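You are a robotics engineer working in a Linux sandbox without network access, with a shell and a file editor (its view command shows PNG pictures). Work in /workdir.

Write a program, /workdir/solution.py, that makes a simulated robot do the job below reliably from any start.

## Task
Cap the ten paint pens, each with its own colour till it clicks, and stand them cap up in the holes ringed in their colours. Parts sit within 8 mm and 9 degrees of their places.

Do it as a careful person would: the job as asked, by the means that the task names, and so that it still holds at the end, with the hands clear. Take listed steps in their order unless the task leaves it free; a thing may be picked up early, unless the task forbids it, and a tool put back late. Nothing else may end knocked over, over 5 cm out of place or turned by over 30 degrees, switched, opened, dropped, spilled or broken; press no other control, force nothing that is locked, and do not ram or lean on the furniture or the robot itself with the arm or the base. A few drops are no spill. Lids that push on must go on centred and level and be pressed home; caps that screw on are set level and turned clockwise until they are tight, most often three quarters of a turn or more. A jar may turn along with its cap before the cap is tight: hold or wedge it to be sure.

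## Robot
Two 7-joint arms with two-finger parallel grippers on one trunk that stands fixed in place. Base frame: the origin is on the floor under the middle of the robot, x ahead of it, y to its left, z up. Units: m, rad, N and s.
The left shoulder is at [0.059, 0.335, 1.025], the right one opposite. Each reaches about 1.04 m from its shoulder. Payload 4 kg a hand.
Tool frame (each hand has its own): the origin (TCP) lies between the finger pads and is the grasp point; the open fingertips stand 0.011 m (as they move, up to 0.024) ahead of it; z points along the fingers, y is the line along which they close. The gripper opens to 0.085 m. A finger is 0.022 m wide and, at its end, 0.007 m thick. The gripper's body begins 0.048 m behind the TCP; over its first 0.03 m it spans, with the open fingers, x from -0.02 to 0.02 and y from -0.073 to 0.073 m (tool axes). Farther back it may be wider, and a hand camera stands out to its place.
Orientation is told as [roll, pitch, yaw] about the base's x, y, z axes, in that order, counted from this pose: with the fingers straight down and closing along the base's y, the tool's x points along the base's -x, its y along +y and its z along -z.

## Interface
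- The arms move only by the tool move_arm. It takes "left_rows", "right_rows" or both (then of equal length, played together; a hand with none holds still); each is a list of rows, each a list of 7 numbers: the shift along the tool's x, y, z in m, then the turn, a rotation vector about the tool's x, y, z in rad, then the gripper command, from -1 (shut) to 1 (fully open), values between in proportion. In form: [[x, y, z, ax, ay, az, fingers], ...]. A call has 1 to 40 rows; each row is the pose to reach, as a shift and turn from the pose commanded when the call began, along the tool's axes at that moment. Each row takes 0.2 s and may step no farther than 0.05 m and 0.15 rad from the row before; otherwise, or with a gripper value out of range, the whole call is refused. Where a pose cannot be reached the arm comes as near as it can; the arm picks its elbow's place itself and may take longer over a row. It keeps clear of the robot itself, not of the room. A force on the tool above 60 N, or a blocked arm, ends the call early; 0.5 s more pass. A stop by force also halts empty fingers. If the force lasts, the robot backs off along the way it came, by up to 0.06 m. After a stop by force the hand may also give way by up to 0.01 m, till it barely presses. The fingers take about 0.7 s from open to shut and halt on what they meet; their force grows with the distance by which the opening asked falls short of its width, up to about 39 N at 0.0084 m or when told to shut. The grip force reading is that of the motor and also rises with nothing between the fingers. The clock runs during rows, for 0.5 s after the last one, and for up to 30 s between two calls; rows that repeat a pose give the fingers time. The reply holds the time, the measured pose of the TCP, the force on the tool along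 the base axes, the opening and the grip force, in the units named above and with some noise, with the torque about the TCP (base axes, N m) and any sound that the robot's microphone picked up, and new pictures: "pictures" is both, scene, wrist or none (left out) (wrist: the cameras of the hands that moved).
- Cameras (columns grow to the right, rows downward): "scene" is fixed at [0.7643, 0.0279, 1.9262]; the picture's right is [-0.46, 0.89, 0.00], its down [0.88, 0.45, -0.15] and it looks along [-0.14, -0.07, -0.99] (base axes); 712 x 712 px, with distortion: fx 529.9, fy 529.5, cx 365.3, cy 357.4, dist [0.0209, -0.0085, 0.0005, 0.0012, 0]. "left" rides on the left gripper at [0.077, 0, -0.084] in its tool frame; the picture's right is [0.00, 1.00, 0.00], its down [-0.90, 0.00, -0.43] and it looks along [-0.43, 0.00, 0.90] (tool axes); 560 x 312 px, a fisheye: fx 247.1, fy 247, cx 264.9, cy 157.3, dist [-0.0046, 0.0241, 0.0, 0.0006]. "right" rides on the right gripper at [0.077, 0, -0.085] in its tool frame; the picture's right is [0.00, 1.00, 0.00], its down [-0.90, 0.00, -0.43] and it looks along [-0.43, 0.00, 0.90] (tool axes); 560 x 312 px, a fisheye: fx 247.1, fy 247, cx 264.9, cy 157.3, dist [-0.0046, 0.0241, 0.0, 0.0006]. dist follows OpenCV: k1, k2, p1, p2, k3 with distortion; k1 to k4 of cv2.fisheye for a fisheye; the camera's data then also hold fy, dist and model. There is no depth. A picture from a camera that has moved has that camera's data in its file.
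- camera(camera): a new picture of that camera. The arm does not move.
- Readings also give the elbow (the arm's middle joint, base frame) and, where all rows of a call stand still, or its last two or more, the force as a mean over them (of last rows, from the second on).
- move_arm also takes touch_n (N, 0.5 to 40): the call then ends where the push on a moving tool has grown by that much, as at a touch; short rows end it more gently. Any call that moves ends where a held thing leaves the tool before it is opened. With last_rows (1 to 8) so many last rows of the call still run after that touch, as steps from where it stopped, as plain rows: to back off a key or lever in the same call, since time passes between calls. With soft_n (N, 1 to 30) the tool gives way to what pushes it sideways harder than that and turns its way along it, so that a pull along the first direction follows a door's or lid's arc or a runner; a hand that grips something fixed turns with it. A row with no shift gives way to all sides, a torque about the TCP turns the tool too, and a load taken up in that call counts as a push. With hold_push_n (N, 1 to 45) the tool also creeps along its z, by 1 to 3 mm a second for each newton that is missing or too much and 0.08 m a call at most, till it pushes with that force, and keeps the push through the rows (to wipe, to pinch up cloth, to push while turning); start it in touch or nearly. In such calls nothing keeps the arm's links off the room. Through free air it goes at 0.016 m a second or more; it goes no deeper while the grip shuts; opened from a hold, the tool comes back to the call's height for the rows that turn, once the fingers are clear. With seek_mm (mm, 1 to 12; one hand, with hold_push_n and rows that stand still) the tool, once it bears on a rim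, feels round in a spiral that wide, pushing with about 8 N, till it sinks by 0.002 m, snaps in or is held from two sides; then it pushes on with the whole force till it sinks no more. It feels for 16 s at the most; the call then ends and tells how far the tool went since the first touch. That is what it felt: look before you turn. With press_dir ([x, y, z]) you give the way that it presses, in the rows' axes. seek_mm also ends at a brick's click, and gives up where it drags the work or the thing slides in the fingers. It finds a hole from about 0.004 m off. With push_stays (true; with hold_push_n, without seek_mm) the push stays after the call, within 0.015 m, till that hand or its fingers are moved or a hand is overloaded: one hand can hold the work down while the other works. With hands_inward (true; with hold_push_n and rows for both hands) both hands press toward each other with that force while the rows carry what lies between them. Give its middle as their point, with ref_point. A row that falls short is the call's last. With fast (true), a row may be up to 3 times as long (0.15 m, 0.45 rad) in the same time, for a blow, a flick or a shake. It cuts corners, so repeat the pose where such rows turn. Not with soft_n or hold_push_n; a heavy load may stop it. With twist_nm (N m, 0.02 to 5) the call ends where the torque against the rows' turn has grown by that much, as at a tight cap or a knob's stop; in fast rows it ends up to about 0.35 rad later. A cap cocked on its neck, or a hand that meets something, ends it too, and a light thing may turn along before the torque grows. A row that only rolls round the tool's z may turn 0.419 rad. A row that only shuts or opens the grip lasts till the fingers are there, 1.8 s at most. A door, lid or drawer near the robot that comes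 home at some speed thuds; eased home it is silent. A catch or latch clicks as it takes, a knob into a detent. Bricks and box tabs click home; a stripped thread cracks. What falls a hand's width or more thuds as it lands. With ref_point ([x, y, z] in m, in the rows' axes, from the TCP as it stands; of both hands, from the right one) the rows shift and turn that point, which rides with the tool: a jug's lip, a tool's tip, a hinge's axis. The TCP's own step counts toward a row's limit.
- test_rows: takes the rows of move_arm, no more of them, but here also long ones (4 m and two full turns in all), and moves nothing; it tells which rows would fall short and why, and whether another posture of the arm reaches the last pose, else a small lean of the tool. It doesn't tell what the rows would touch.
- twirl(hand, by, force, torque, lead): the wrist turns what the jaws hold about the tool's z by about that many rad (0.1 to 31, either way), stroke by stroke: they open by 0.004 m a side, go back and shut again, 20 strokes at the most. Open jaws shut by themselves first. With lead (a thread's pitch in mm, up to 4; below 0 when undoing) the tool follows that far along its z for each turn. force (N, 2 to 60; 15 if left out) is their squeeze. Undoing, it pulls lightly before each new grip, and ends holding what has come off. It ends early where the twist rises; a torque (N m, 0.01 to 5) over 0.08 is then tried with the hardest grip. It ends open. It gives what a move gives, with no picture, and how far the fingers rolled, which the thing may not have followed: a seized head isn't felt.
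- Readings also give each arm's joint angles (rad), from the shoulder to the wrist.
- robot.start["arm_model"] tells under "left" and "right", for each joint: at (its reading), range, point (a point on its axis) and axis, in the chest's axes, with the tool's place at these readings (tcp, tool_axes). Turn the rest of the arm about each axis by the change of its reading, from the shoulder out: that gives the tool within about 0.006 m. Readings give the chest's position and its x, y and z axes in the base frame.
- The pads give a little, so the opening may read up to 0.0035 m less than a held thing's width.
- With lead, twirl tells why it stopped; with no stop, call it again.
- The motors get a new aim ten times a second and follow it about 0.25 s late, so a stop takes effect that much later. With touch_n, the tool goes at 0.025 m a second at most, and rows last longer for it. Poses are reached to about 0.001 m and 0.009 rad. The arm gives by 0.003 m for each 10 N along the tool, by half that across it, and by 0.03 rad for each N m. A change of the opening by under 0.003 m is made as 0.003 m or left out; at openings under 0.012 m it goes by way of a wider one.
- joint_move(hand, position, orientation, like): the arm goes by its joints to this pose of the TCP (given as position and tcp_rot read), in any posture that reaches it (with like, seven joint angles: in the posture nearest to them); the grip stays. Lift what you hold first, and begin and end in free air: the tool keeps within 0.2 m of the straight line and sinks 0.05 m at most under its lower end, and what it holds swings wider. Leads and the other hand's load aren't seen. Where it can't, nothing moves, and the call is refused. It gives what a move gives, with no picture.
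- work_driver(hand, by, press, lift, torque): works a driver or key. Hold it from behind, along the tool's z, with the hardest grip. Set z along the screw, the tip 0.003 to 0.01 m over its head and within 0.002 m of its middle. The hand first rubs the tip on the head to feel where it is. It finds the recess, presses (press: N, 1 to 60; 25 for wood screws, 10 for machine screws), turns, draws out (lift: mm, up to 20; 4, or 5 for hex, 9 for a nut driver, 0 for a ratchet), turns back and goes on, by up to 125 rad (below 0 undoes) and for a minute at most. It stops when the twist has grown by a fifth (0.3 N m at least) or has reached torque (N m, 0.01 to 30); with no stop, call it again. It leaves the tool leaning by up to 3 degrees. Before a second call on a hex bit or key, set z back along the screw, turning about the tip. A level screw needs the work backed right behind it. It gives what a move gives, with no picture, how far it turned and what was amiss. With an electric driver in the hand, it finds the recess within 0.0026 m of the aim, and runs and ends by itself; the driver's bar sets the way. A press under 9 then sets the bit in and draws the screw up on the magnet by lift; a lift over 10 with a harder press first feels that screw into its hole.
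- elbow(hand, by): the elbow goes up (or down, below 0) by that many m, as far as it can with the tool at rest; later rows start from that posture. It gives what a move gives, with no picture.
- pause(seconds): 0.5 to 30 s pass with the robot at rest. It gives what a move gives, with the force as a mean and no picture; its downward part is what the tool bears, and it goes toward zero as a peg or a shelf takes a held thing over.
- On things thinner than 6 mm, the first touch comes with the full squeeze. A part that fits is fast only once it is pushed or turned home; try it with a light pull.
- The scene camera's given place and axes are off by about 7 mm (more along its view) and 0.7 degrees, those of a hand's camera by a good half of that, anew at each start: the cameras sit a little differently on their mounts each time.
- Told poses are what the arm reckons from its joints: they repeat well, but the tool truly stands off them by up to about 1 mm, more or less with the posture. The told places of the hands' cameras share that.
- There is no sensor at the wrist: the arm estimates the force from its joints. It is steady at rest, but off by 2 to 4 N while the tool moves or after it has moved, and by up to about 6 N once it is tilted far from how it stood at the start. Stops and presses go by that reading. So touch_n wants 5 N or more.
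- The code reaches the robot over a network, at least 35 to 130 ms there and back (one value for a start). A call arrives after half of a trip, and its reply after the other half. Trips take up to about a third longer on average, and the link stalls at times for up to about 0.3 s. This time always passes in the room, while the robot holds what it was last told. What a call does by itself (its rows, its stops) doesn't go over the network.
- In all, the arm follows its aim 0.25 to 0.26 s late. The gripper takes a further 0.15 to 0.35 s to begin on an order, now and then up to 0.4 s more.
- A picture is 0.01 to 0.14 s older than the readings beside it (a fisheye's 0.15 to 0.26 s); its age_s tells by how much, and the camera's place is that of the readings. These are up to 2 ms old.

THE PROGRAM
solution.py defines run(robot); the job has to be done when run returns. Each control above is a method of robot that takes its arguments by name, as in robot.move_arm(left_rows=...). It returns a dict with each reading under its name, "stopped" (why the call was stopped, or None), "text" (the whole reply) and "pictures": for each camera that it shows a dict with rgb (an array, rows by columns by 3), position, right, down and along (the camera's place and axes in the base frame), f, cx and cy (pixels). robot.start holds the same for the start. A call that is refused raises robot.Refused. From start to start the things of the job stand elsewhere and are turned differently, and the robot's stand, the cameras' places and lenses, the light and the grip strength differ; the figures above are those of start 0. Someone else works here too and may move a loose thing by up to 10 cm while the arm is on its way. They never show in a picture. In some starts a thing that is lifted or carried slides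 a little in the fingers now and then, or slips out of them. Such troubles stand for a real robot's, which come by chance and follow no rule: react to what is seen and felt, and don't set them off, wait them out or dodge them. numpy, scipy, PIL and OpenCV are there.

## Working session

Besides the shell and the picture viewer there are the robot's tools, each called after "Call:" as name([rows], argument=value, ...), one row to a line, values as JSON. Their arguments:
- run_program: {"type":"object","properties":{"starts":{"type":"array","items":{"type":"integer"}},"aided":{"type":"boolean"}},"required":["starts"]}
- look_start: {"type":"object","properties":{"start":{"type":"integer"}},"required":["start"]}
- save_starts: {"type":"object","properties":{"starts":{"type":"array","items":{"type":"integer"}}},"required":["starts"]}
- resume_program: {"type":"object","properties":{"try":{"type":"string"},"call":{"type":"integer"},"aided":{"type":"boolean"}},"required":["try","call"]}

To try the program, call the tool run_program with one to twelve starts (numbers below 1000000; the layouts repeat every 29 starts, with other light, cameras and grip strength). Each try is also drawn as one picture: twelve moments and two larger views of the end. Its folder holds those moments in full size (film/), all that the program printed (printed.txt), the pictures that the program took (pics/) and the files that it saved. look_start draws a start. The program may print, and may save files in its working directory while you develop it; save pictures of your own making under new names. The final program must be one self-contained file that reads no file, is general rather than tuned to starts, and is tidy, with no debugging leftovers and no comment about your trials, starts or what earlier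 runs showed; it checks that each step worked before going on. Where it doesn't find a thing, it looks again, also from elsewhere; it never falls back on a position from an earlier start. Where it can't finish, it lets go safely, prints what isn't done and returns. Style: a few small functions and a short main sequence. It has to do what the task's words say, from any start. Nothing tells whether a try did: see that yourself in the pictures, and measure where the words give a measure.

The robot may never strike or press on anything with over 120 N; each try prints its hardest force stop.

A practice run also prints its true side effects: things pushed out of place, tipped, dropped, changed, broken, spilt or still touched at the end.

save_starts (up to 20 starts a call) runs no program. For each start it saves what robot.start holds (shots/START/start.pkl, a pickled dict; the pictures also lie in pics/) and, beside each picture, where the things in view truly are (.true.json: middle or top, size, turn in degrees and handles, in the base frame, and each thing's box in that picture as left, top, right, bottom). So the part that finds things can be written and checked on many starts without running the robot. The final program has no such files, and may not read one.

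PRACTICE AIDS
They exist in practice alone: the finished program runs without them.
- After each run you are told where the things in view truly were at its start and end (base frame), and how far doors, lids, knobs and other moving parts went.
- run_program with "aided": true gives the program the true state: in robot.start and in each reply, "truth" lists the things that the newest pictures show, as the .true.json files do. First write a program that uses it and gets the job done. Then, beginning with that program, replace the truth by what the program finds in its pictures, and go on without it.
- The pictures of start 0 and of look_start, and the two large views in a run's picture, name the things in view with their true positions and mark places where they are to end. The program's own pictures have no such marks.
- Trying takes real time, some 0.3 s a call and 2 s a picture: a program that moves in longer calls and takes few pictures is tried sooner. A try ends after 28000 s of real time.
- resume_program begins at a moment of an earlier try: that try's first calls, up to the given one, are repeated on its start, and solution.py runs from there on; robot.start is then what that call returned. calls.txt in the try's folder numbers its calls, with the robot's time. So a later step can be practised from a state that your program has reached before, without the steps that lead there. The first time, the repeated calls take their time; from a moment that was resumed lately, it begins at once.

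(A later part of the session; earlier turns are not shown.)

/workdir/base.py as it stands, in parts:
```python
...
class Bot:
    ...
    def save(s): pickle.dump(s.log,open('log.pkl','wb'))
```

View /workdir/runs/018_start102/film.png

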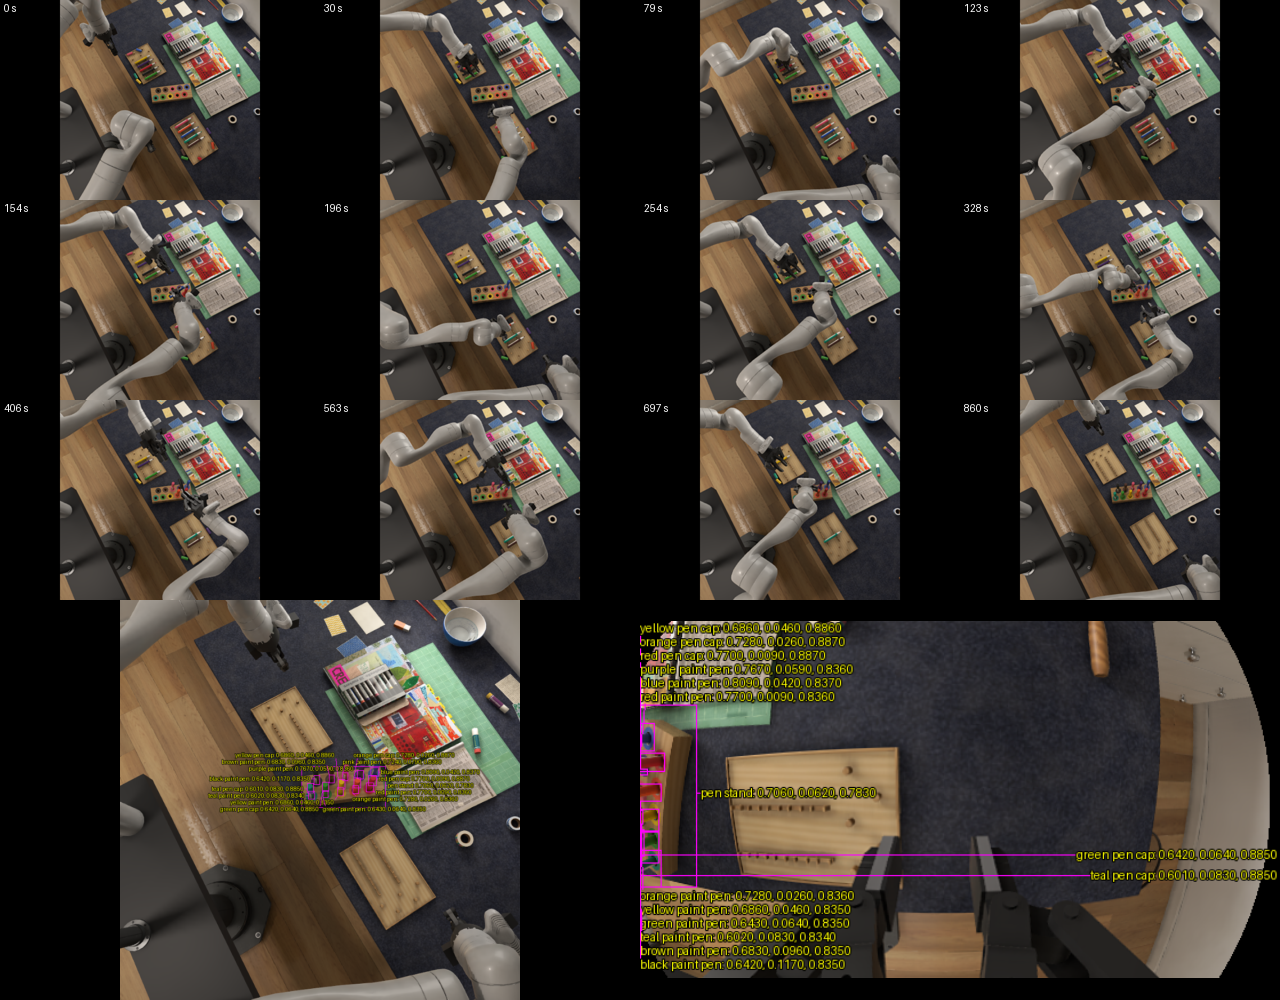

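```bash
cd /workdir && ls runs/018_start100/pics | tail -6; cat > endview.py <<'E'
import sys,glob
from PIL import Image, ImageDraw
runs=sorted(glob.glob('runs/%s_start*'%sys.argv[1]))
W,H=560,312
for part in range(0,len(runs),4):
    rs=runs[part:part+4]
    im=Image.new('RGB',(W*2,H*len(rs)))
    for i,r in enumerate(rs):
        fs=sorted(glob.glob(r+'/pics/*.png')+glob.glob(r+'/pics/*.jpg'))[-2:]
        for j,f in enumerate(fs):
            p=Image.open(f).convert('RGB').resize((W,H)); ImageDraw.Draw(p).text((3,3),r[5:]+' '+f.split('/')[-1],fill='yellow'); im.paste(p,(j*W,i*H))
    im.save('v/end%d.png'%(part//4))
E
python3 endview.py 018
```

```text
551_right.json
551_right.png
556_left.json
556_left.png
557_right.json
557_right.png
```

View /workdir/v/end0.png

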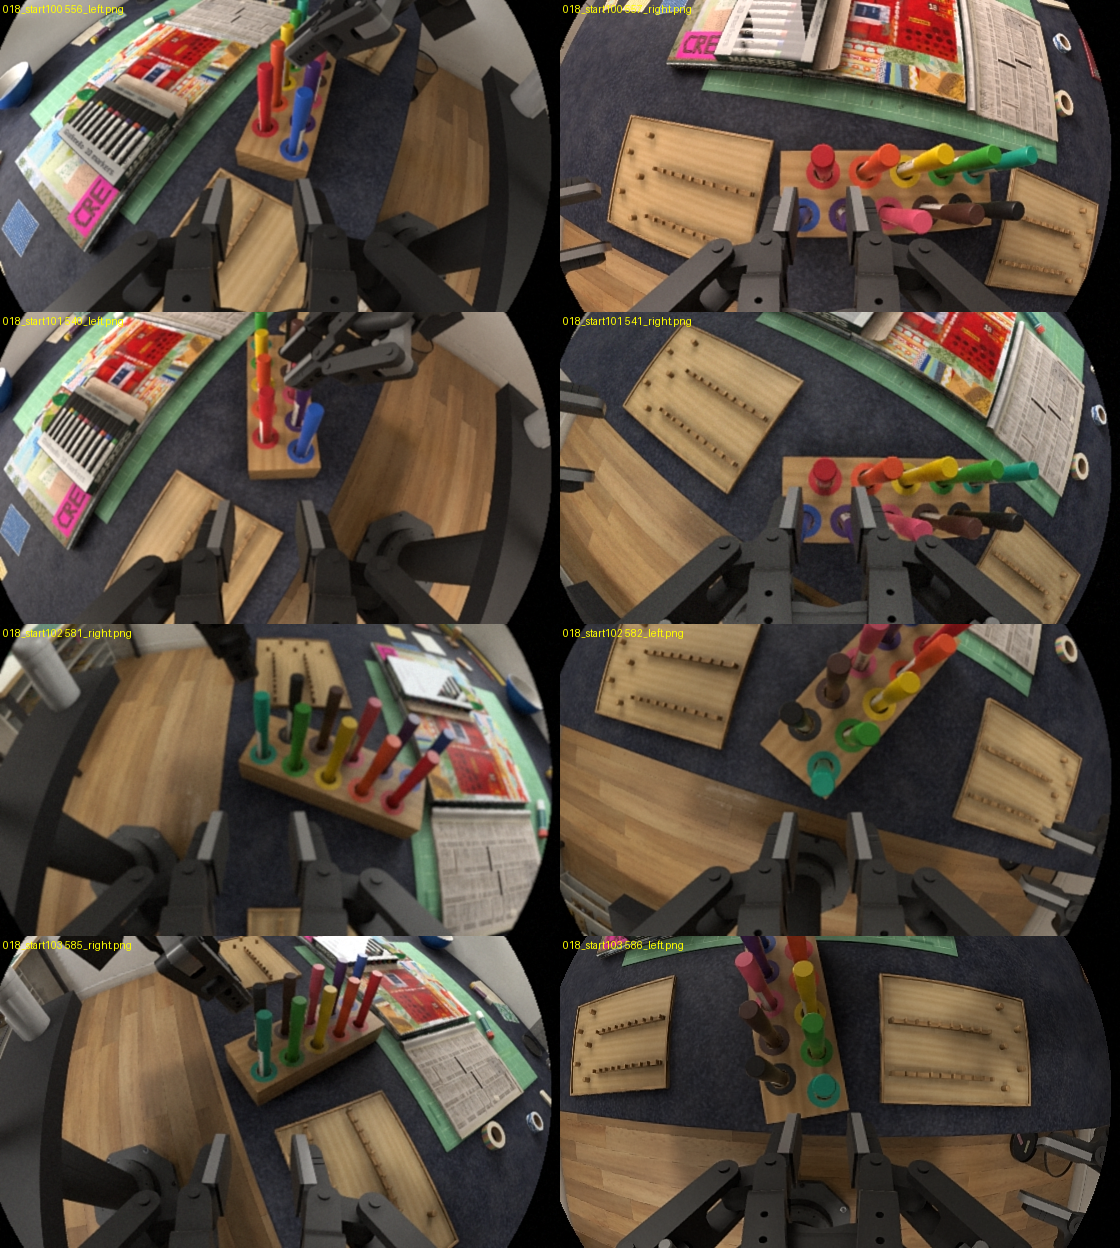

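View /workdir/v/end1.png

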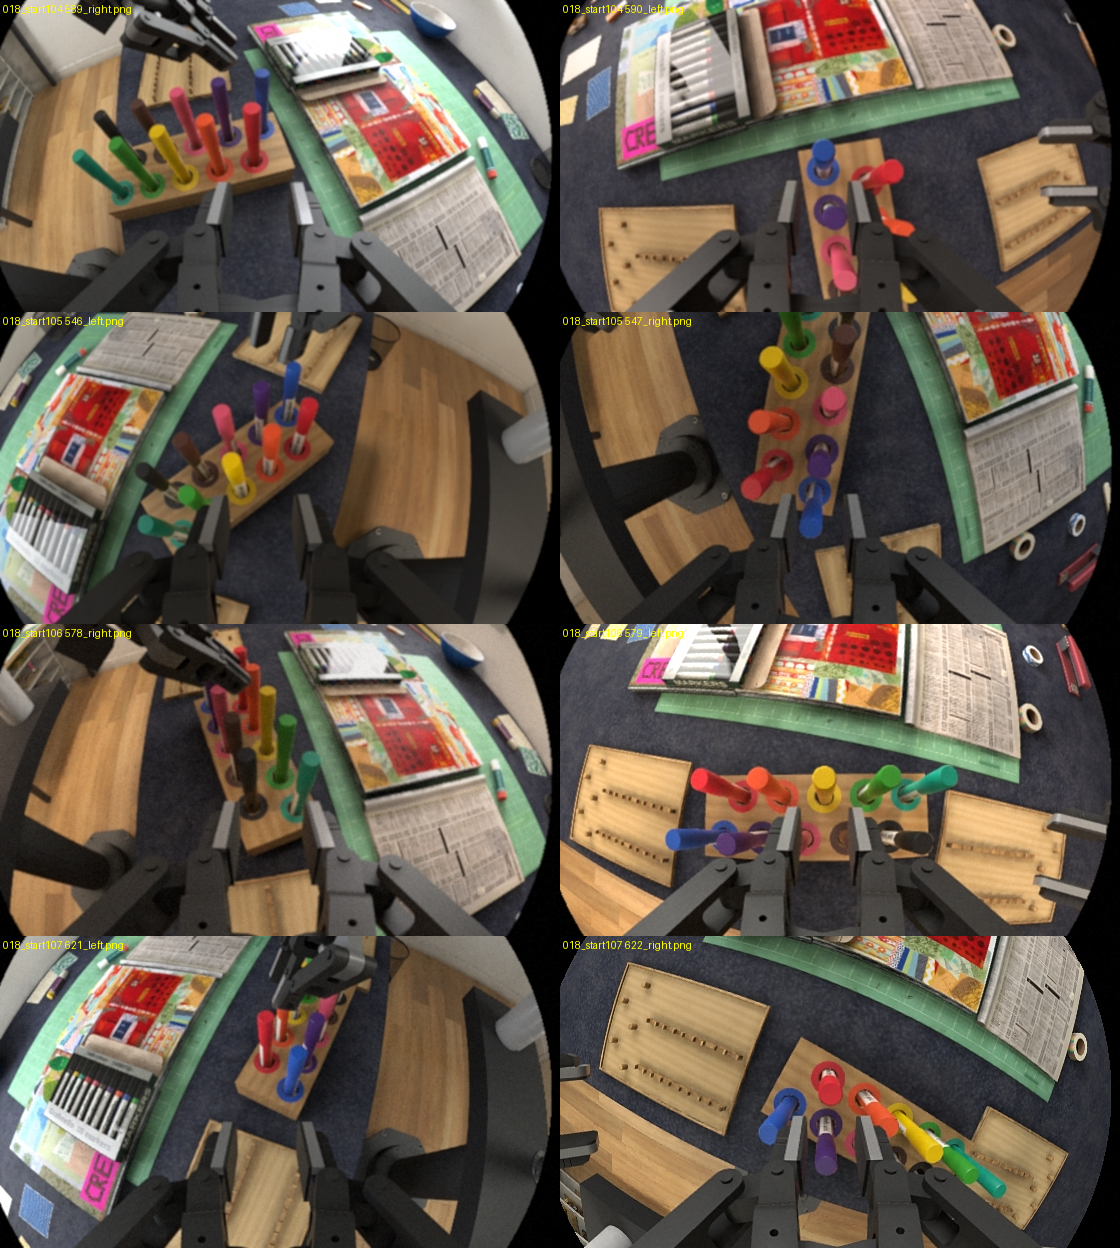

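```bash
cd /workdir && head -5 runs/018_start106/calls.txt; grep -c -i snap runs/018_start10*/calls.txt; cat runs/018_start106/printed.txt; grep -n -i "touch" runs/018_start106/calls.txt | head -5; ls runs/018_start106/pics | head -30 | tr '\n' ' '
```

```text
1 2.7 s elbow
2 2.9 s test_rows
3 9.9 s move_arm
4 10.0 s camera
5 10.2 s camera
runs/018_start100/calls.txt:0
runs/018_start101/calls.txt:0
runs/018_start102/calls.txt:0
runs/018_start103/calls.txt:0
runs/018_start104/calls.txt:0
runs/018_start105/calls.txt:0
runs/018_start106/calls.txt:0
runs/018_start107/calls.txt:0
Setback: the black cap did not click; it stopped 32 mm short
Setback: the brown cap did not click; it stopped 29 mm short
All ten pens are capped and stand in their holes.
000_left.json 000_left.png 000_right.json 000_right.png 000_scene.json 000_scene.png 005_left.json 005_left.png 006_right.json 006_right.png 009_left.json 009_left.png 010_right.json 010_right.png 014_left.json 014_left.png 015_right.json 015_right.png 019_left.json 019_left.png 020_right.json 020_right.png 025_left.json 025_left.png 026_right.json 026_right.png 033_left.json 033_left.png 034_right.json 034_right.png 
```

Call:
run_program(starts=[108,109,110,111,112,113,114,115], aided=false)

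```text
start 108: the program ran to its end; ended at 922 s after 601 calls; force stops 0; side effects: none; picture: runs/019_start108/film.png
truly, at the start (base frame, m): pen stand middle [0.695, 0.054, 0.781], turned -90.0 degrees; red paint pen middle [0.623, 0.305, 0.781], turned -90.0 degrees; orange paint pen middle [0.623, -0.171, 0.781], turned -90.0 degrees; yellow paint pen middle [0.623, 0.373, 0.781], turned -90.0 degrees; green paint pen middle [0.623, 0.237, 0.781], turned -90.0 degrees; teal paint pen middle [0.623, -0.239, 0.781], turned -90.0 degrees; blue paint pen middle [0.623, -0.205, 0.781], turned -90.0 degrees; purple paint pen middle [0.623, 0.339, 0.781], turned -90.0 degrees; pink paint pen middle [0.623, -0.137, 0.781], turned -90.0 degrees; brown paint pen middle [0.623, -0.273, 0.781], turned -90.0 degrees; black paint pen middle [0.623, 0.271, 0.781], turned -90.0 degrees; red pen cap middle [0.726, -0.229, 0.768], turned 4.0 degrees; orange pen cap middle [0.658, -0.494, 0.768], turned -90.0 degrees; yellow pen cap middle [0.726, 0.377, 0.768], turned 177.0 degrees; green pen cap middle [0.524, -0.344, 0.768], turned -174.0 degrees; teal pen cap middle [0.619, 0.517, 0.768], turned 90.0 degrees
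truly, at the end (base frame, m): pen stand middle [0.695, 0.054, 0.781], turned -90.0 degrees; red paint pen middle [0.717, 0.134, 0.834], turned -153.0 degrees; orange paint pen middle [0.718, 0.089, 0.834], turned -134.0 degrees; yellow paint pen middle [0.718, 0.044, 0.834], turned -143.0 degrees; green paint pen middle [0.719, -0.003, 0.834], turned -135.0 degrees; teal paint pen middle [0.719, -0.048, 0.834], turned 2.0 degrees; blue paint pen middle [0.672, 0.156, 0.834], turned 15.0 degrees; purple paint pen middle [0.671, 0.112, 0.834], turned -178.0 degrees; pink paint pen middle [0.673, 0.065, 0.834], turned -8.0 degrees; brown paint pen middle [0.673, 0.019, 0.834], turned -159.0 degrees; black paint pen middle [0.672, -0.026, 0.834], turned -26.0 degrees; red pen cap middle [0.717, 0.134, 0.885], turned 121.0 degrees; orange pen cap middle [0.718, 0.089, 0.885], turned -31.0 degrees; yellow pen cap middle [0.718, 0.044, 0.885], turned 71.0 degrees; green pen cap middle [0.719, -0.003, 0.885], turned -58.0 degrees; teal pen cap middle [0.719, -0.048, 0.885], turned 154.0 degrees
Setback: the brown cap slipped from the right hand
All ten pens are capped and stand in their holes.

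start 109: the program ran to its end; ended at 810 s after 530 calls; force stops 0; side effects: none; picture: runs/019_start109/film.png
truly, at the start (base frame, m): pen stand middle [0.647, 0.048, 0.783], turned -173.0 degrees; red paint pen middle [0.604, 0.297, 0.781], turned -87.0 degrees; orange paint pen middle [0.623, -0.221, 0.781], turned -90.0 degrees; yellow paint pen middle [0.601, 0.365, 0.781], turned -87.0 degrees; green paint pen middle [0.607, 0.23, 0.781], turned -87.0 degrees; teal paint pen middle [0.623, -0.289, 0.781], turned -90.0 degrees; blue paint pen middle [0.623, -0.255, 0.781], turned -90.0 degrees; purple paint pen middle [0.602, 0.331, 0.781], turned -87.0 degrees; pink paint pen middle [0.623, -0.187, 0.781], turned -90.0 degrees; brown paint pen middle [0.623, -0.323, 0.781], turned -90.0 degrees; black paint pen middle [0.605, 0.263, 0.781], turned -87.0 degrees; red pen cap middle [0.613, -0.155, 0.768], turned 88.0 degrees; orange pen cap middle [0.576, -0.412, 0.774], turned -95.0 degrees; yellow pen cap middle [0.62, 0.398, 0.774], turned 133.0 degrees; green pen cap middle [0.518, -0.251, 0.768], turned -1.0 degrees; teal pen cap middle [0.564, 0.156, 0.768], turned 68.0 degrees
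truly, at the end (base frame, m): pen stand middle [0.647, 0.048, 0.783], turned -173.0 degrees; red paint pen middle [0.73, 0.034, 0.837], turned -139.0 degrees; orange paint pen middle [0.684, 0.03, 0.836], turned -139.0 degrees; yellow paint pen middle [0.638, 0.023, 0.835], turned -166.0 degrees; green paint pen middle [0.593, 0.019, 0.835], turned -101.0 degrees; teal paint pen middle [0.547, 0.013, 0.834], turned -72.0 degrees; blue paint pen middle [0.747, 0.082, 0.837], turned -34.0 degrees; purple paint pen middle [0.701, 0.077, 0.836], turned -123.0 degrees; pink paint pen middle [0.655, 0.072, 0.836], turned -59.0 degrees; brown paint pen middle [0.608, 0.068, 0.835], turned -116.0 degrees; black paint pen middle [0.564, 0.062, 0.834], turned -40.0 degrees; red pen cap middle [0.73, 0.034, 0.887], turned -33.0 degrees; orange pen cap middle [0.683, 0.03, 0.887], turned 80.0 degrees; yellow pen cap middle [0.637, 0.023, 0.886], turned 47.0 degrees; green pen cap middle [0.592, 0.019, 0.886], turned -14.0 degrees; teal pen cap middle [0.546, 0.013, 0.885], turned 7.0 degrees
All ten pens are capped and stand in their holes.

start 110: the program ran to its end; ended at 793 s after 510 calls; force stops 0; side effects: none; picture: runs/019_start110/film.png
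truly, at the start (base frame, m): pen stand middle [0.695, -0.092, 0.781], turned -86.0 degrees; red paint pen middle [0.673, 0.155, 0.781], turned -90.0 degrees; orange paint pen middle [0.689, -0.305, 0.781], turned -88.0 degrees; yellow paint pen middle [0.673, 0.223, 0.781], turned -90.0 degrees; green paint pen middle [0.673, 0.087, 0.781], turned -90.0 degrees; teal paint pen middle [0.692, -0.373, 0.781], turned -88.0 degrees; blue paint pen middle [0.69, -0.339, 0.781], turned -88.0 degrees; purple paint pen middle [0.673, 0.189, 0.781], turned -90.0 degrees; pink paint pen middle [0.688, -0.272, 0.781], turned -88.0 degrees; brown paint pen middle [0.693, -0.407, 0.781], turned -88.0 degrees; black paint pen middle [0.673, 0.121, 0.781], turned -90.0 degrees; red pen cap middle [0.574, -0.529, 0.768], turned -180.0 degrees; orange pen cap middle [0.765, -0.475, 0.774], turned -162.0 degrees; yellow pen cap middle [0.774, 0.28, 0.768], turned -180.0 degrees; green pen cap middle [0.698, -0.55, 0.768], turned -70.0 degrees; teal pen cap middle [0.641, 0.278, 0.774], turned -124.0 degrees
truly, at the end (base frame, m): pen stand middle [0.695, -0.092, 0.781], turned -86.0 degrees; red paint pen middle [0.711, -0.009, 0.834], turned -160.0 degrees; orange paint pen middle [0.716, -0.056, 0.834], turned -22.0 degrees; yellow paint pen middle [0.719, -0.102, 0.834], turned -47.0 degrees; green paint pen middle [0.723, -0.147, 0.834], turned -150.0 degrees; teal paint pen middle [0.726, -0.194, 0.834], turned -5.0 degrees; blue paint pen middle [0.664, 0.008, 0.834], turned 15.0 degrees; purple paint pen middle [0.668, -0.036, 0.834], turned -174.0 degrees; pink paint pen middle [0.67, -0.083, 0.834], turned -35.0 degrees; brown paint pen middle [0.675, -0.127,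 0.834], turned -16.0 degrees; black paint pen middle [0.678, -0.174, 0.834], turned -43.0 degrees; red pen cap middle [0.711, -0.009, 0.885], turned -68.0 degrees; orange pen cap middle [0.716, -0.056, 0.885], turned -38.0 degrees; yellow pen cap middle [0.719, -0.102, 0.885], turned 53.0 degrees; green pen cap middle [0.723, -0.147, 0.885], turned -18.0 degrees; teal pen cap middle [0.726, -0.194, 0.885], turned -122.0 degrees
All ten pens are capped and stand in their holes.

start 111: the program ran to its end; ended at 901 s after 559 calls; force stops 0; side effects: none; picture: runs/019_start111/film.png
truly, at the start (base frame, m): pen stand middle [0.756, 0.042, 0.783], turned 3.0 degrees; red paint pen middle [0.723, 0.205, 0.781], turned -90.0 degrees; orange paint pen middle [0.704, -0.296, 0.781], turned -88.0 degrees; yellow paint pen middle [0.723, 0.273, 0.781], turned -90.0 degrees; green paint pen middle [0.723, 0.137, 0.781], turned -90.0 degrees; teal paint pen middle [0.707, -0.364, 0.781], turned -88.0 degrees; blue paint pen middle [0.706, -0.33, 0.781], turned -88.0 degrees; purple paint pen middle [0.723, 0.239, 0.781], turned -90.0 degrees; pink paint pen middle [0.703, -0.262, 0.781], turned -88.0 degrees; brown paint pen middle [0.709, -0.398, 0.781], turned -88.0 degrees; black paint pen middle [0.723, 0.171, 0.781], turned -90.0 degrees; red pen cap middle [0.652, -0.476, 0.774], turned -174.0 degrees; orange pen cap middle [0.746, -0.472, 0.786], turned -88.0 degrees; yellow pen cap middle [0.827, 0.367, 0.768], turned -176.0 degrees; green pen cap middle [0.779, -0.483, 0.774], turned -78.0 degrees; teal pen cap middle [0.648, 0.316, 0.786], turned 162.0 degrees
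truly, at the end (base frame, m): pen stand middle [0.756, 0.042, 0.783], turned 3.0 degrees; red paint pen middle [0.674, 0.063, 0.834], turned -148.0 degrees; orange paint pen middle [0.72, 0.063, 0.835], turned 1.0 degrees; yellow paint pen middle [0.766, 0.065, 0.836], turned -12.0 degrees; green paint pen middle [0.811, 0.068, 0.836], turned -144.0 degrees; teal paint pen middle [0.858, 0.069, 0.837], turned -27.0 degrees; blue paint pen middle [0.654, 0.014, 0.834], turned -21.0 degrees; purple paint pen middle [0.699, 0.017, 0.835], turned -151.0 degrees; pink paint pen middle [0.746, 0.018, 0.835], turned -57.0 degrees; brown paint pen middle [0.791, 0.021, 0.836], turned -36.0 degrees; black paint pen middle [0.837, 0.023, 0.837], turned -156.0 degrees; red pen cap middle [0.673, 0.063, 0.885], turned -43.0 degrees; orange pen cap middle [0.719, 0.063, 0.886], turned -46.0 degrees; yellow pen cap middle [0.765, 0.065, 0.886], turned 96.0 degrees; green pen cap middle [0.811, 0.068, 0.887], turned -40.0 degrees; teal pen cap middle [0.858, 0.069, 0.887], turned 125.0 degrees
Setback: the black cap did not click; it stopped 31 mm short
Setback: the black cap did not click; it stopped -22 mm short
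Setback: the black cap did not click; it stopped -10 mm short
All ten pens are capped and stand in their holes.

start 112: the program ran to its end; ended at 925 s after 580 calls; force stops 0; side effects: none; picture: runs/019_start112/film.png
truly, at the start (base frame, m): pen stand middle [0.726, -0.175, 0.781], turned -179.0 degrees; red paint pen middle [0.723, 0.155, 0.781], turned -90.0 degrees; orange paint pen middle [0.731, -0.308, 0.781], turned -85.0 degrees; yellow paint pen middle [0.723, 0.223, 0.781], turned -90.0 degrees; green paint pen middle [0.723, 0.087, 0.781], turned -90.0 degrees; teal paint pen middle [0.737, -0.375, 0.781], turned -85.0 degrees; blue paint pen middle [0.734, -0.342, 0.781], turned -85.0 degrees; purple paint pen middle [0.723, 0.189, 0.781], turned -90.0 degrees; pink paint pen middle [0.728, -0.274, 0.781], turned -85.0 degrees; brown paint pen middle [0.74, -0.409, 0.781], turned -85.0 degrees; black paint pen middle [0.723, 0.121, 0.781], turned -90.0 degrees; red pen cap middle [0.725, -0.449, 0.774], turned -159.0 degrees; orange pen cap middle [0.813, -0.534, 0.768], turned 91.0 degrees; yellow pen cap middle [0.626, 0.225, 0.768], turned -1.0 degrees; green pen cap middle [0.618, -0.479, 0.768], turned -39.0 degrees; teal pen cap middle [0.738, 0.297, 0.774], turned 144.0 degrees
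truly, at the end (base frame, m): pen stand middle [0.726, -0.175, 0.781], turned -179.0 degrees; red paint pen middle [0.808, -0.196, 0.834], turned -173.0 degrees; orange paint pen middle [0.762, -0.198, 0.834], turned -30.0 degrees; yellow paint pen middle [0.716, -0.199, 0.834], turned -47.0 degrees; green paint pen middle [0.668, -0.199, 0.834], turned -113.0 degrees; teal paint pen middle [0.624, -0.201, 0.834], turned -22.0 degrees; blue paint pen middle [0.829, -0.152, 0.834], turned -58.0 degrees; purple paint pen middle [0.782, -0.151, 0.834], turned -38.0 degrees; pink paint pen middle [0.738, -0.152, 0.834], turned -60.0 degrees; brown paint pen middle [0.69, -0.153, 0.834], turned -54.0 degrees; black paint pen middle [0.645, -0.153, 0.834], turned -14.0 degrees; red pen cap middle [0.808, -0.196, 0.885], turned 100.0 degrees; orange pen cap middle [0.762, -0.198, 0.885], turned 150.0 degrees; yellow pen cap middle [0.716, -0.199, 0.885], turned 63.0 degrees; green pen cap middle [0.668, -0.199, 0.885], turned -29.0 degrees; teal pen cap middle [0.624, -0.201, 0.885], turned 68.0 degrees
Setback: the left hand did not get to its goal (out of reach)
Setback: the purple cap did not click; it stopped -22 mm short
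Setback: the yellow cap did not click; it stopped -26 mm short
All ten pens are capped and stand in their holes.

start 113: the program ran to its end; ended at 842 s after 539 calls; force stops 0; side effects: none; picture: runs/019_start113/film.png
truly, at the start (base frame, m): pen stand middle [0.583, -0.02, 0.781], turned 27.0 degrees; red paint pen middle [0.59, 0.224, 0.781], turned -86.0 degrees; orange paint pen middle [0.573, -0.221, 0.781], turned -90.0 degrees; yellow paint pen middle [0.585, 0.292, 0.781], turned -86.0 degrees; green paint pen middle [0.594, 0.156, 0.781], turned -86.0 degrees; teal paint pen middle [0.573, -0.289, 0.781], turned -90.0 degrees; blue paint pen middle [0.573, -0.255, 0.781], turned -90.0 degrees; purple paint pen middle [0.587, 0.258, 0.781], turned -86.0 degrees; pink paint pen middle [0.573, -0.187, 0.781], turned -90.0 degrees; brown paint pen middle [0.573, -0.323, 0.781], turned -90.0 degrees; black paint pen middle [0.592, 0.19, 0.781], turned -86.0 degrees; red pen cap middle [0.594, -0.397, 0.774], turned -9.0 degrees; orange pen cap middle [0.69, -0.417, 0.768], turned 89.0 degrees; yellow pen cap middle [0.473, 0.325, 0.768], turned -13.0 degrees; green pen cap middle [0.586, -0.434, 0.768], turned -90.0 degrees; teal pen cap middle [0.52, 0.327, 0.786], turned -86.0 degrees
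truly, at the end (base frame, m): pen stand middle [0.583, -0.02, 0.781], turned 27.0 degrees; red paint pen middle [0.5, -0.035, 0.834], turned -66.0 degrees; orange paint pen middle [0.542, -0.014, 0.834], turned -89.0 degrees; yellow paint pen middle [0.584, 0.006, 0.834], turned 4.0 degrees; green paint pen middle [0.624, 0.027, 0.834], turned -144.0 degrees; teal paint pen middle [0.665, 0.046, 0.834], turned -12.0 degrees; blue paint pen middle [0.5, -0.088, 0.834], turned 9.0 degrees; purple paint pen middle [0.542, -0.067, 0.834], turned -94.0 degrees; pink paint pen middle [0.583, -0.047, 0.834], turned -1.0 degrees; brown paint pen middle [0.625, -0.025, 0.834], turned -99.0 degrees; black paint pen middle [0.666, -0.005, 0.834], turned -19.0 degrees; red pen cap middle [0.5, -0.035, 0.885], turned -171.0 degrees; orange pen cap middle [0.542, -0.014, 0.885], turned 167.0 degrees; yellow pen cap middle [0.584, 0.006, 0.885], turned 129.0 degrees; green pen cap middle [0.624, 0.027, 0.885], turned 98.0 degrees; teal pen cap middle [0.666, 0.046, 0.885], turned -109.0 degrees
All ten pens are capped and stand in their holes.

start 114: the program ran to its end; ended at 766 s after 504 calls; force stops 0; side effects: none; picture: runs/019_start114/film.png
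truly, at the start (base frame, m): pen stand middle [0.656, 0.06, 0.781], turned 51.0 degrees; red paint pen middle [0.626, 0.3, 0.781], turned -91.0 degrees; orange paint pen middle [0.622, -0.151, 0.781], turned -92.0 degrees; yellow paint pen middle [0.626, 0.368, 0.781], turned -91.0 degrees; green paint pen middle [0.625, 0.232, 0.781], turned -91.0 degrees; teal paint pen middle [0.619, -0.219, 0.781], turned -92.0 degrees; blue paint pen middle [0.62, -0.185, 0.781], turned -92.0 degrees; purple paint pen middle [0.626, 0.334, 0.781], turned -91.0 degrees; pink paint pen middle [0.623, -0.117, 0.781], turned -92.0 degrees; brown paint pen middle [0.618, -0.253, 0.781], turned -92.0 degrees; black paint pen middle [0.625, 0.266, 0.781], turned -91.0 degrees; red pen cap middle [0.494, -0.216, 0.768], turned -38.0 degrees; orange pen cap middle [0.722, -0.377, 0.768], turned -47.0 degrees; yellow pen cap middle [0.629, 0.408, 0.786], turned -91.0 degrees; green pen cap middle [0.666, -0.335, 0.774], turned 125.0 degrees; teal pen cap middle [0.515, 0.274, 0.768], turned 177.0 degrees
truly, at the end (base frame, m): pen stand middle [0.656, 0.06, 0.781], turned 51.0 degrees; red paint pen middle [0.587, 0.013, 0.834], turned -102.0 degrees; orange paint pen middle [0.617, 0.049, 0.834], turned -139.0 degrees; yellow paint pen middle [0.645, 0.084, 0.834], turned -180.0 degrees; green paint pen middle [0.674, 0.12, 0.834], turned -119.0 degrees; teal paint pen middle [0.704, 0.155, 0.835], turned -32.0 degrees; blue paint pen middle [0.61, -0.035, 0.834], turned -37.0 degrees; purple paint pen middle [0.639, 0.003, 0.834], turned -152.0 degrees; pink paint pen middle [0.668, 0.037, 0.835], turned -30.0 degrees; brown paint pen middle [0.695, 0.073, 0.835], turned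 -112.0 degrees; black paint pen middle [0.726, 0.108, 0.835], turned -62.0 degrees; red pen cap middle [0.587, 0.013, 0.885], turned 58.0 degrees; orange pen cap middle [0.616, 0.049, 0.885], turned -27.0 degrees; yellow pen cap middle [0.645, 0.085, 0.885], turned -151.0 degrees; green pen cap middle [0.674, 0.12, 0.885], turned 158.0 degrees; teal pen cap middle [0.704, 0.155, 0.885], turned -174.0 degrees
All ten pens are capped and stand in their holes.

start 115: the program ran to its end; ended at 741 s after 494 calls; force stops 0; side effects: none; picture: runs/019_start115/film.png
truly, at the start (base frame, m): pen stand middle [0.695, -0.008, 0.781], turned -61.0 degrees; red paint pen middle [0.7, 0.252, 0.781], turned -89.0 degrees; orange paint pen middle [0.673, -0.221, 0.781], turned -90.0 degrees; yellow paint pen middle [0.699, 0.32, 0.781], turned -89.0 degrees; green paint pen middle [0.701, 0.184, 0.781], turned -89.0 degrees; teal paint pen middle [0.673, -0.289, 0.781], turned -90.0 degrees; blue paint pen middle [0.673, -0.255, 0.781], turned -90.0 degrees; purple paint pen middle [0.699, 0.286, 0.781], turned -89.0 degrees; pink paint pen middle [0.673, -0.187, 0.781], turned -90.0 degrees; brown paint pen middle [0.673, -0.323, 0.781], turned -90.0 degrees; black paint pen middle [0.701, 0.218, 0.781], turned -89.0 degrees; red pen cap middle [0.639, -0.358, 0.774], turned -154.0 degrees; orange pen cap middle [0.708, -0.354, 0.774], turned -174.0 degrees; yellow pen cap middle [0.664, 0.362, 0.774], turned -151.0 degrees; green pen cap middle [0.746, -0.383, 0.774], turned 154.0 degrees; teal pen cap middle [0.646, 0.53, 0.768], turned -81.0 degrees
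truly, at the end (base frame, m): pen stand middle [0.695, -0.008, 0.781], turned -61.0 degrees; red paint pen middle [0.677, 0.074, 0.834], turned -149.0 degrees; orange paint pen middle [0.699, 0.033, 0.834], turned -131.0 degrees; yellow paint pen middle [0.721, -0.007, 0.834], turned -159.0 degrees; green paint pen middle [0.744, -0.047, 0.834], turned -159.0 degrees; teal paint pen middle [0.767, -0.087, 0.834], turned -48.0 degrees; blue paint pen middle [0.624, 0.07, 0.834], turned 22.0 degrees; purple paint pen middle [0.648, 0.031, 0.834], turned -129.0 degrees; pink paint pen middle [0.67, -0.009, 0.834], turned 1.0 degrees; brown paint pen middle [0.693, -0.05, 0.834], turned -15.0 degrees; black paint pen middle [0.715, -0.089, 0.834], turned -24.0 degrees; red pen cap middle [0.677, 0.074, 0.885], turned -77.0 degrees; orange pen cap middle [0.699, 0.033, 0.885], turned -59.0 degrees; yellow pen cap middle [0.721, -0.007, 0.885], turned -81.0 degrees; green pen cap middle [0.744, -0.047, 0.885], turned 121.0 degrees; teal pen cap middle [0.767, -0.087, 0.885], turned 180.0 degrees
All ten pens are capped and stand in their holes.
```

```bash
cd /workdir && python3 endview.py 019 && python3 - <<'E'
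import re
for s in (111,112):
    L=[l.split() for l in open(f'runs/019_start{s}/calls.txt')]
    out=''
    for l in L:
        out+={'camera':f' C{l[0]}','move_arm':'m','test_rows':'t','elbow':'e','joint_move':'J'}.get(l[3],'?')
    print(s,out)
E
cat dbg.py | head -80
```

```text
111 tm C3 C4tm C7 C8tm C11 C12tm C15 C16tm C19 C20eetm C25 C26tm C29mmmmetm C37mmmmtmmmmmtm C50mmmm C55tm C58 C59mmmtm C65 C66mmmmmmmmtm C77 C78mmmmmmmmtm C89 C90mmmmmtmm C99 C100mmmmmtm C108 C109mmmm C114 C115eetm C120mmmmtm C127mmmm C132tm C135 C136mmmmmetm C145 C146mmmmmtm C154 C155mmmm C160 C161tm C164mmmmtm C171 C172mmmmmtm C180mmmm C185tm C188 C189mmmmmmmmmtm C201 C202mmmmmtm C210 C211mmmm C216 C217tm C220mmmmtm C227mmmm C232tm C235 C236mmmmmtm C244 C245mmmmmtm C253 C254mmmm C259 C260etm C264mmmmtm C271 C272mmmmmtm C280mmmm C285tm C288 C289mmmmmtm C297 C298mmmmmtm C306 C307mmmm C312 C313tm C316mmmmtm C323mmmm C328tm C331 C332mmmmmtm C340 C341mmmmmtm C349 C350mmmm C355 C356tm C359mmmmtm C366mmmm C371tm C374 C375mmmmmtm C383 C384mmmmmtm C392 C393mmmm C398 C399tm C402mmmmtm C409mmmmtmmmmmtm C422mmmm C427tm C430 C431mmmmmtm C439 C440mmmmmtm C448 C449mmmm C454 C455tm C458mmmmetm C466mmmmtmmmmmtm C479mmmm C484tm C487 C488mmmmmtm C496 C497mmmmmtm C505 C506mmmm C511 C512etm C516mmmmtm C523mmmm C528tm C531 C532mmmmmtm C540 C541mmmmmtm C549 C550mmmm C555 C556etm
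112 tm C3 C4tm C7 C8tm C11 C12tm C15 C16etm C20 C21eetm C26 C27tm C30mmmmtm C37mmmm C42tm C45 C46mmmmmtm C54 C55mmmmmtm C63 C64mmmm C69 C70tm C73mmmmtm C80 C81mmmmmtm C89mmmm C94tm C97 C98mmmmmtm C106 C107mmmmmtm C115 C116mmmm C121 C122tm C125mmmmtm C132mmmm C137tm C140 C141mmmmmtm C149 C150mmmmmtm C158 C159mtm C163 C164mmmmmtm C172 C173mmmmmtm C181 C182mmmm C187 C188tm C191mmmmtm C198mmmm C203tm C206 C207mmmmmtm C215 C216mmmmmtm C224 C225mmmm C230 C231tm C234mmmmtm C241mmmm C246tm C249 C250mmmmmmmmtm C261 C262mmmmmtm C270 C271mmmmmtm C279 C280mmmm C285 C286tm C289mmmmtm C296mmmm C301etm C305 C306mmmmmtm C314 C315mmmmmetm C324 C325mmmm C330 C331tm C334mmmmtm C341mmmmtmmmmmtm C354mmmm C359tm C362 C363mmmmmmmmtm C374 C375mmmmmtm C383 C384mmmmmtm C392 C393mmmm C398 C399tm C402mmmmetm C410mmmmtmmmmmtm C423mmmm C428tm C431 C432mmmmmtm C440 C441mmmmmtm C449 C450mmmm C455 C456tm C459mmmmetm C467 C468mmmmmtm C476mmmmtmmmmmtm C489mmmm C494tm C497 C498mmmmmtm C506 C507mmmmmtm C515 C516mmmm C521 C522tm C525mmmmtm C532mmmmtmmmmmtm C545mmmm C550tm C553 C554mmmmmtm C562 C563mmmmmtm C571 C572mmmm C577 C578tm

# ======== practice instrumentation
import pickle, time, traceback, functools
np.set_printoptions(suppress=True, precision=1, linewidth=200)
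_LOG = open('log.txt', 'w'); _T0 = time.time(); _S = dict(t=0, calls=0, pics=0, truth={}, job=None); _PICS = []
def say(*a): print('%5.0f %6.1f c%d p%d' % (time.time() - _T0, _S['t'], _S['calls'], _S['pics']), *a, file=_LOG, flush=True)
def P(p): return None if p is None else np.r_[p[:3, 3] * 1e3, np.degrees(np.arctan2(p[1, 0], p[0, 0])), np.degrees(np.arcsin(p[2, 0].clip(-1,1)))]
def H(h): return np.r_[h[0, 3] * 1e3, h[2, 3] * 1e3, np.degrees(np.arctan2(-h[2, 0], h[0, 0]))]
def TR(thing):
    n = 'pen stand' if thing.kind == 'stand' else thing.colour + (' pen cap' if thing.kind == 'cap' else ' paint pen'); t = _S['truth'].get(n)
    if not t or thing.pose is None: return None
    return thing.pose[:3, 3] * 1e3 - np.array(t['centre']) * 1e3 - ([0, 0, 21] if thing.kind == 'stand' else 0)
def TH(h):
    t = _S['fresh'].get(h.load.colour + (' pen cap' if h.load.kind == 'cap' else ' paint pen'))
    if not t: return None
    q = inv(h.pose) @ np.r_[t['centre'], 1]; a = np.radians(t['yaw'] + 90); e = np.radians(t['tilt'])
    return np.r_[q[[0, 2]] * 1e3, q[1] * 1e3], t['tilt'], round(np.degrees(np.arccos(h.load.pose[2, 0])))
class Spy:
    def __init__(s, robot): s.robot = robot; s.start = robot.start; s.Refused = robot.Refused
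    def move_arm(s, **k):
        r = s.robot.move_arm(**k); _S['fresh'] = {}; _S['t'] = r['time']; _S['calls'] += 1
        hs = [h for h in ('left', 'right') if h + '_rows' in k]
        say('   mv', len(k[hs[0] + '_rows']), {a: b for a, b in k.items() if 'rows' not in a} or '', r['stopped'] or '', r.get('heard') or '',
            *['%s%s p%s w%.1f F%s q%s' % (h[0], '*' * (h in hs), np.array(r[h + '_position']) * 1e3, r[h + '_grip_width'] * 1e3, np.array(r[h + '_contact_force']), np.array(r[h + '_joint angles'])[2:]) for h in ('left', 'right') if h in hs or 'touch_n' in k])
        return r
    def test_rows(s, **k):
        r = s.robot.test_rows(**k); _S['calls'] += 1
        if 'short' in r['text']: say('  SHORT', r['text'][:230].replace('\n', ' | '))
        return r
    def _other(s, name, **k):
        r = getattr(s.robot, name)(**k); _S['calls'] += 1; _S['t'] = r['time']; _S['fresh'] = {}
        say('   mv', name.upper(), k['hand'], r['stopped'] or '', np.array(r[k['hand'] + '_joint angles'])); return r
    def elbow(s, **k): return s._other('elbow', **k)
    def joint_move(s, **k): return s._other('joint_move', **k)
    def camera(s, camera):
        r = s.robot.camera(camera=camera); _S['calls'] += 1; _S['pics'] += 1; j = _S['job']
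        _S['truth'].update({t['name']: t for t in r.get('truth', [])})
        _S['fresh'].update({t['name']: t for t in r.get('truth', [])})
        p = dict(r['pictures'][camera]); p['rgb'] = cv2.imencode('.png', p['rgb'])[1]
        _PICS.append(dict(cam=camera, pic=p, truth=r.get('truth'), tag=_S.get('tag'), stood=list(j.table.stood),
            hands=[dict(pose=h.pose, width=h.width, mount=h.mount, gain=h.gain, hold=h.hold, load=h.load and (h.load.kind, h.load.colour)) for h in j.rig.hands],
            things=[(t.kind, t.colour, t.pose) for t in j.table.things()]))
        return r
def _wrap(cls, name, after=None, before=None):
    f = getattr(cls, name)
    def g(s, *a, **k):
        old = _S.get('tag')
        if cls is Job: _S['tag'] = name if name not in ('check_holds',) else old
        b = before(s, *a, **k) if before else None
        try: r = f(s, *a, **k)
        except Setback as e:
            if not hasattr(e, 'said'): say('SETBACK', e); e.said = 1
            raise
        finally: _S['tag'] = old
        if after: after(s, r, b, *a, **k)
        return r
    setattr(cls, name, g)
_init = Job.__init__
def _jinit(s, robot): _init(s, Spy(robot)); _S['job'] = s
Job.__init__ = _jinit
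_wrap(Table, 'find', lambda s, r, b, t, *a: say('  find', t.colour, t.kind, P(t.pose), 'match %.2f' % _S['match'], 'err', TR(t)))
_wrap(Table, 'recheck', lambda s, r, b, t, *a: say('  recheck', t.colour, t.kind, P(t.pose), 'match %.2f' % _S['match'], 'err', TR(t), 'moved %.1f' % (1e3 * norm(b[:3, 3] - t.pose[:3, 3]))), lambda s, t, v: t.pose)
_wrap(Table, 'lose', None, lambda s, t, r: say('  lose', t.colour, t.kind, P(t.pose), 'match %.2f' % _S['match'], 'err', TR(t)))
_wrap(Job, 'prepare', lambda s, *a: say('mounts', [steps(h.mount) * 1e3 for h in s.rig.hands]))
_wrap(Job, 'sight_grip', lambda s, r, b, h, t, st: say('  grip', h.name, t.colour, t.kind, 'cost %.1f' % _S['cost'], H(centred(inv(r[0]) @ t.pose)), 'tilt %.0f' % np.degrees(np.arccos(-r[0][2, 2])), 'open %.1f' % (r[1] * 1e3)))
_wrap(Job, 'check_holds', lambda s, r, b, v: [say('  hold', h.name, h.load.kind, b[h], '->', H(h.hold), 'match %.2f' % _S[h.name], 'true', TH(h)) for h in s.rig.hands if h.load], lambda s, v: {h: H(h.hold) for h in s.rig.hands if h.load})
_wrap(Job, 'meet', lambda s, r, *a: say('  meet cost %.1f roll' % _S['meet'], r[0], H(r[1]), 'pen', P(a[1].load.pose)))
_wrap(Job, 'check_mouth', lambda s, r, b, h: say('  mouth', H(h.hold)))
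_wrap(Rig, 'unwind', None, lambda s: say('UNWIND'))
_wrap(Job, 'push_home', lambda s, r, b, h, home, pen: say('  pushed', r, 'end %.1f' % (1e3 * (home[:3, 3] - h.pose[:3, 3]) @ -pen.pose[:3, 0])))
for _n in ('survey', 'put_down', 'grasp', 'hand_over', 'press_cap', 'stand_pen', 'finish_pen'):
    _wrap(Job, _n, None, functools.partial(lambda n, s, *a: say(n.upper(), *[getattr(x, 'name', None) or getattr(x, 'kind', None) or (x if isinstance(x, str) else '') for x in a]), _n))
_pp = plan_pick
def plan_pick(*a):
    r = _pp(*a); _S['cost'] = r[0]; return r
_pm = plan_meeting
def plan_meeting(*a):
    r = _pm(*a); _S['meet'] = r[0]; return r
_fit, _slide, _held = fit, slide, fit_held
def fit(*a, **k):
```

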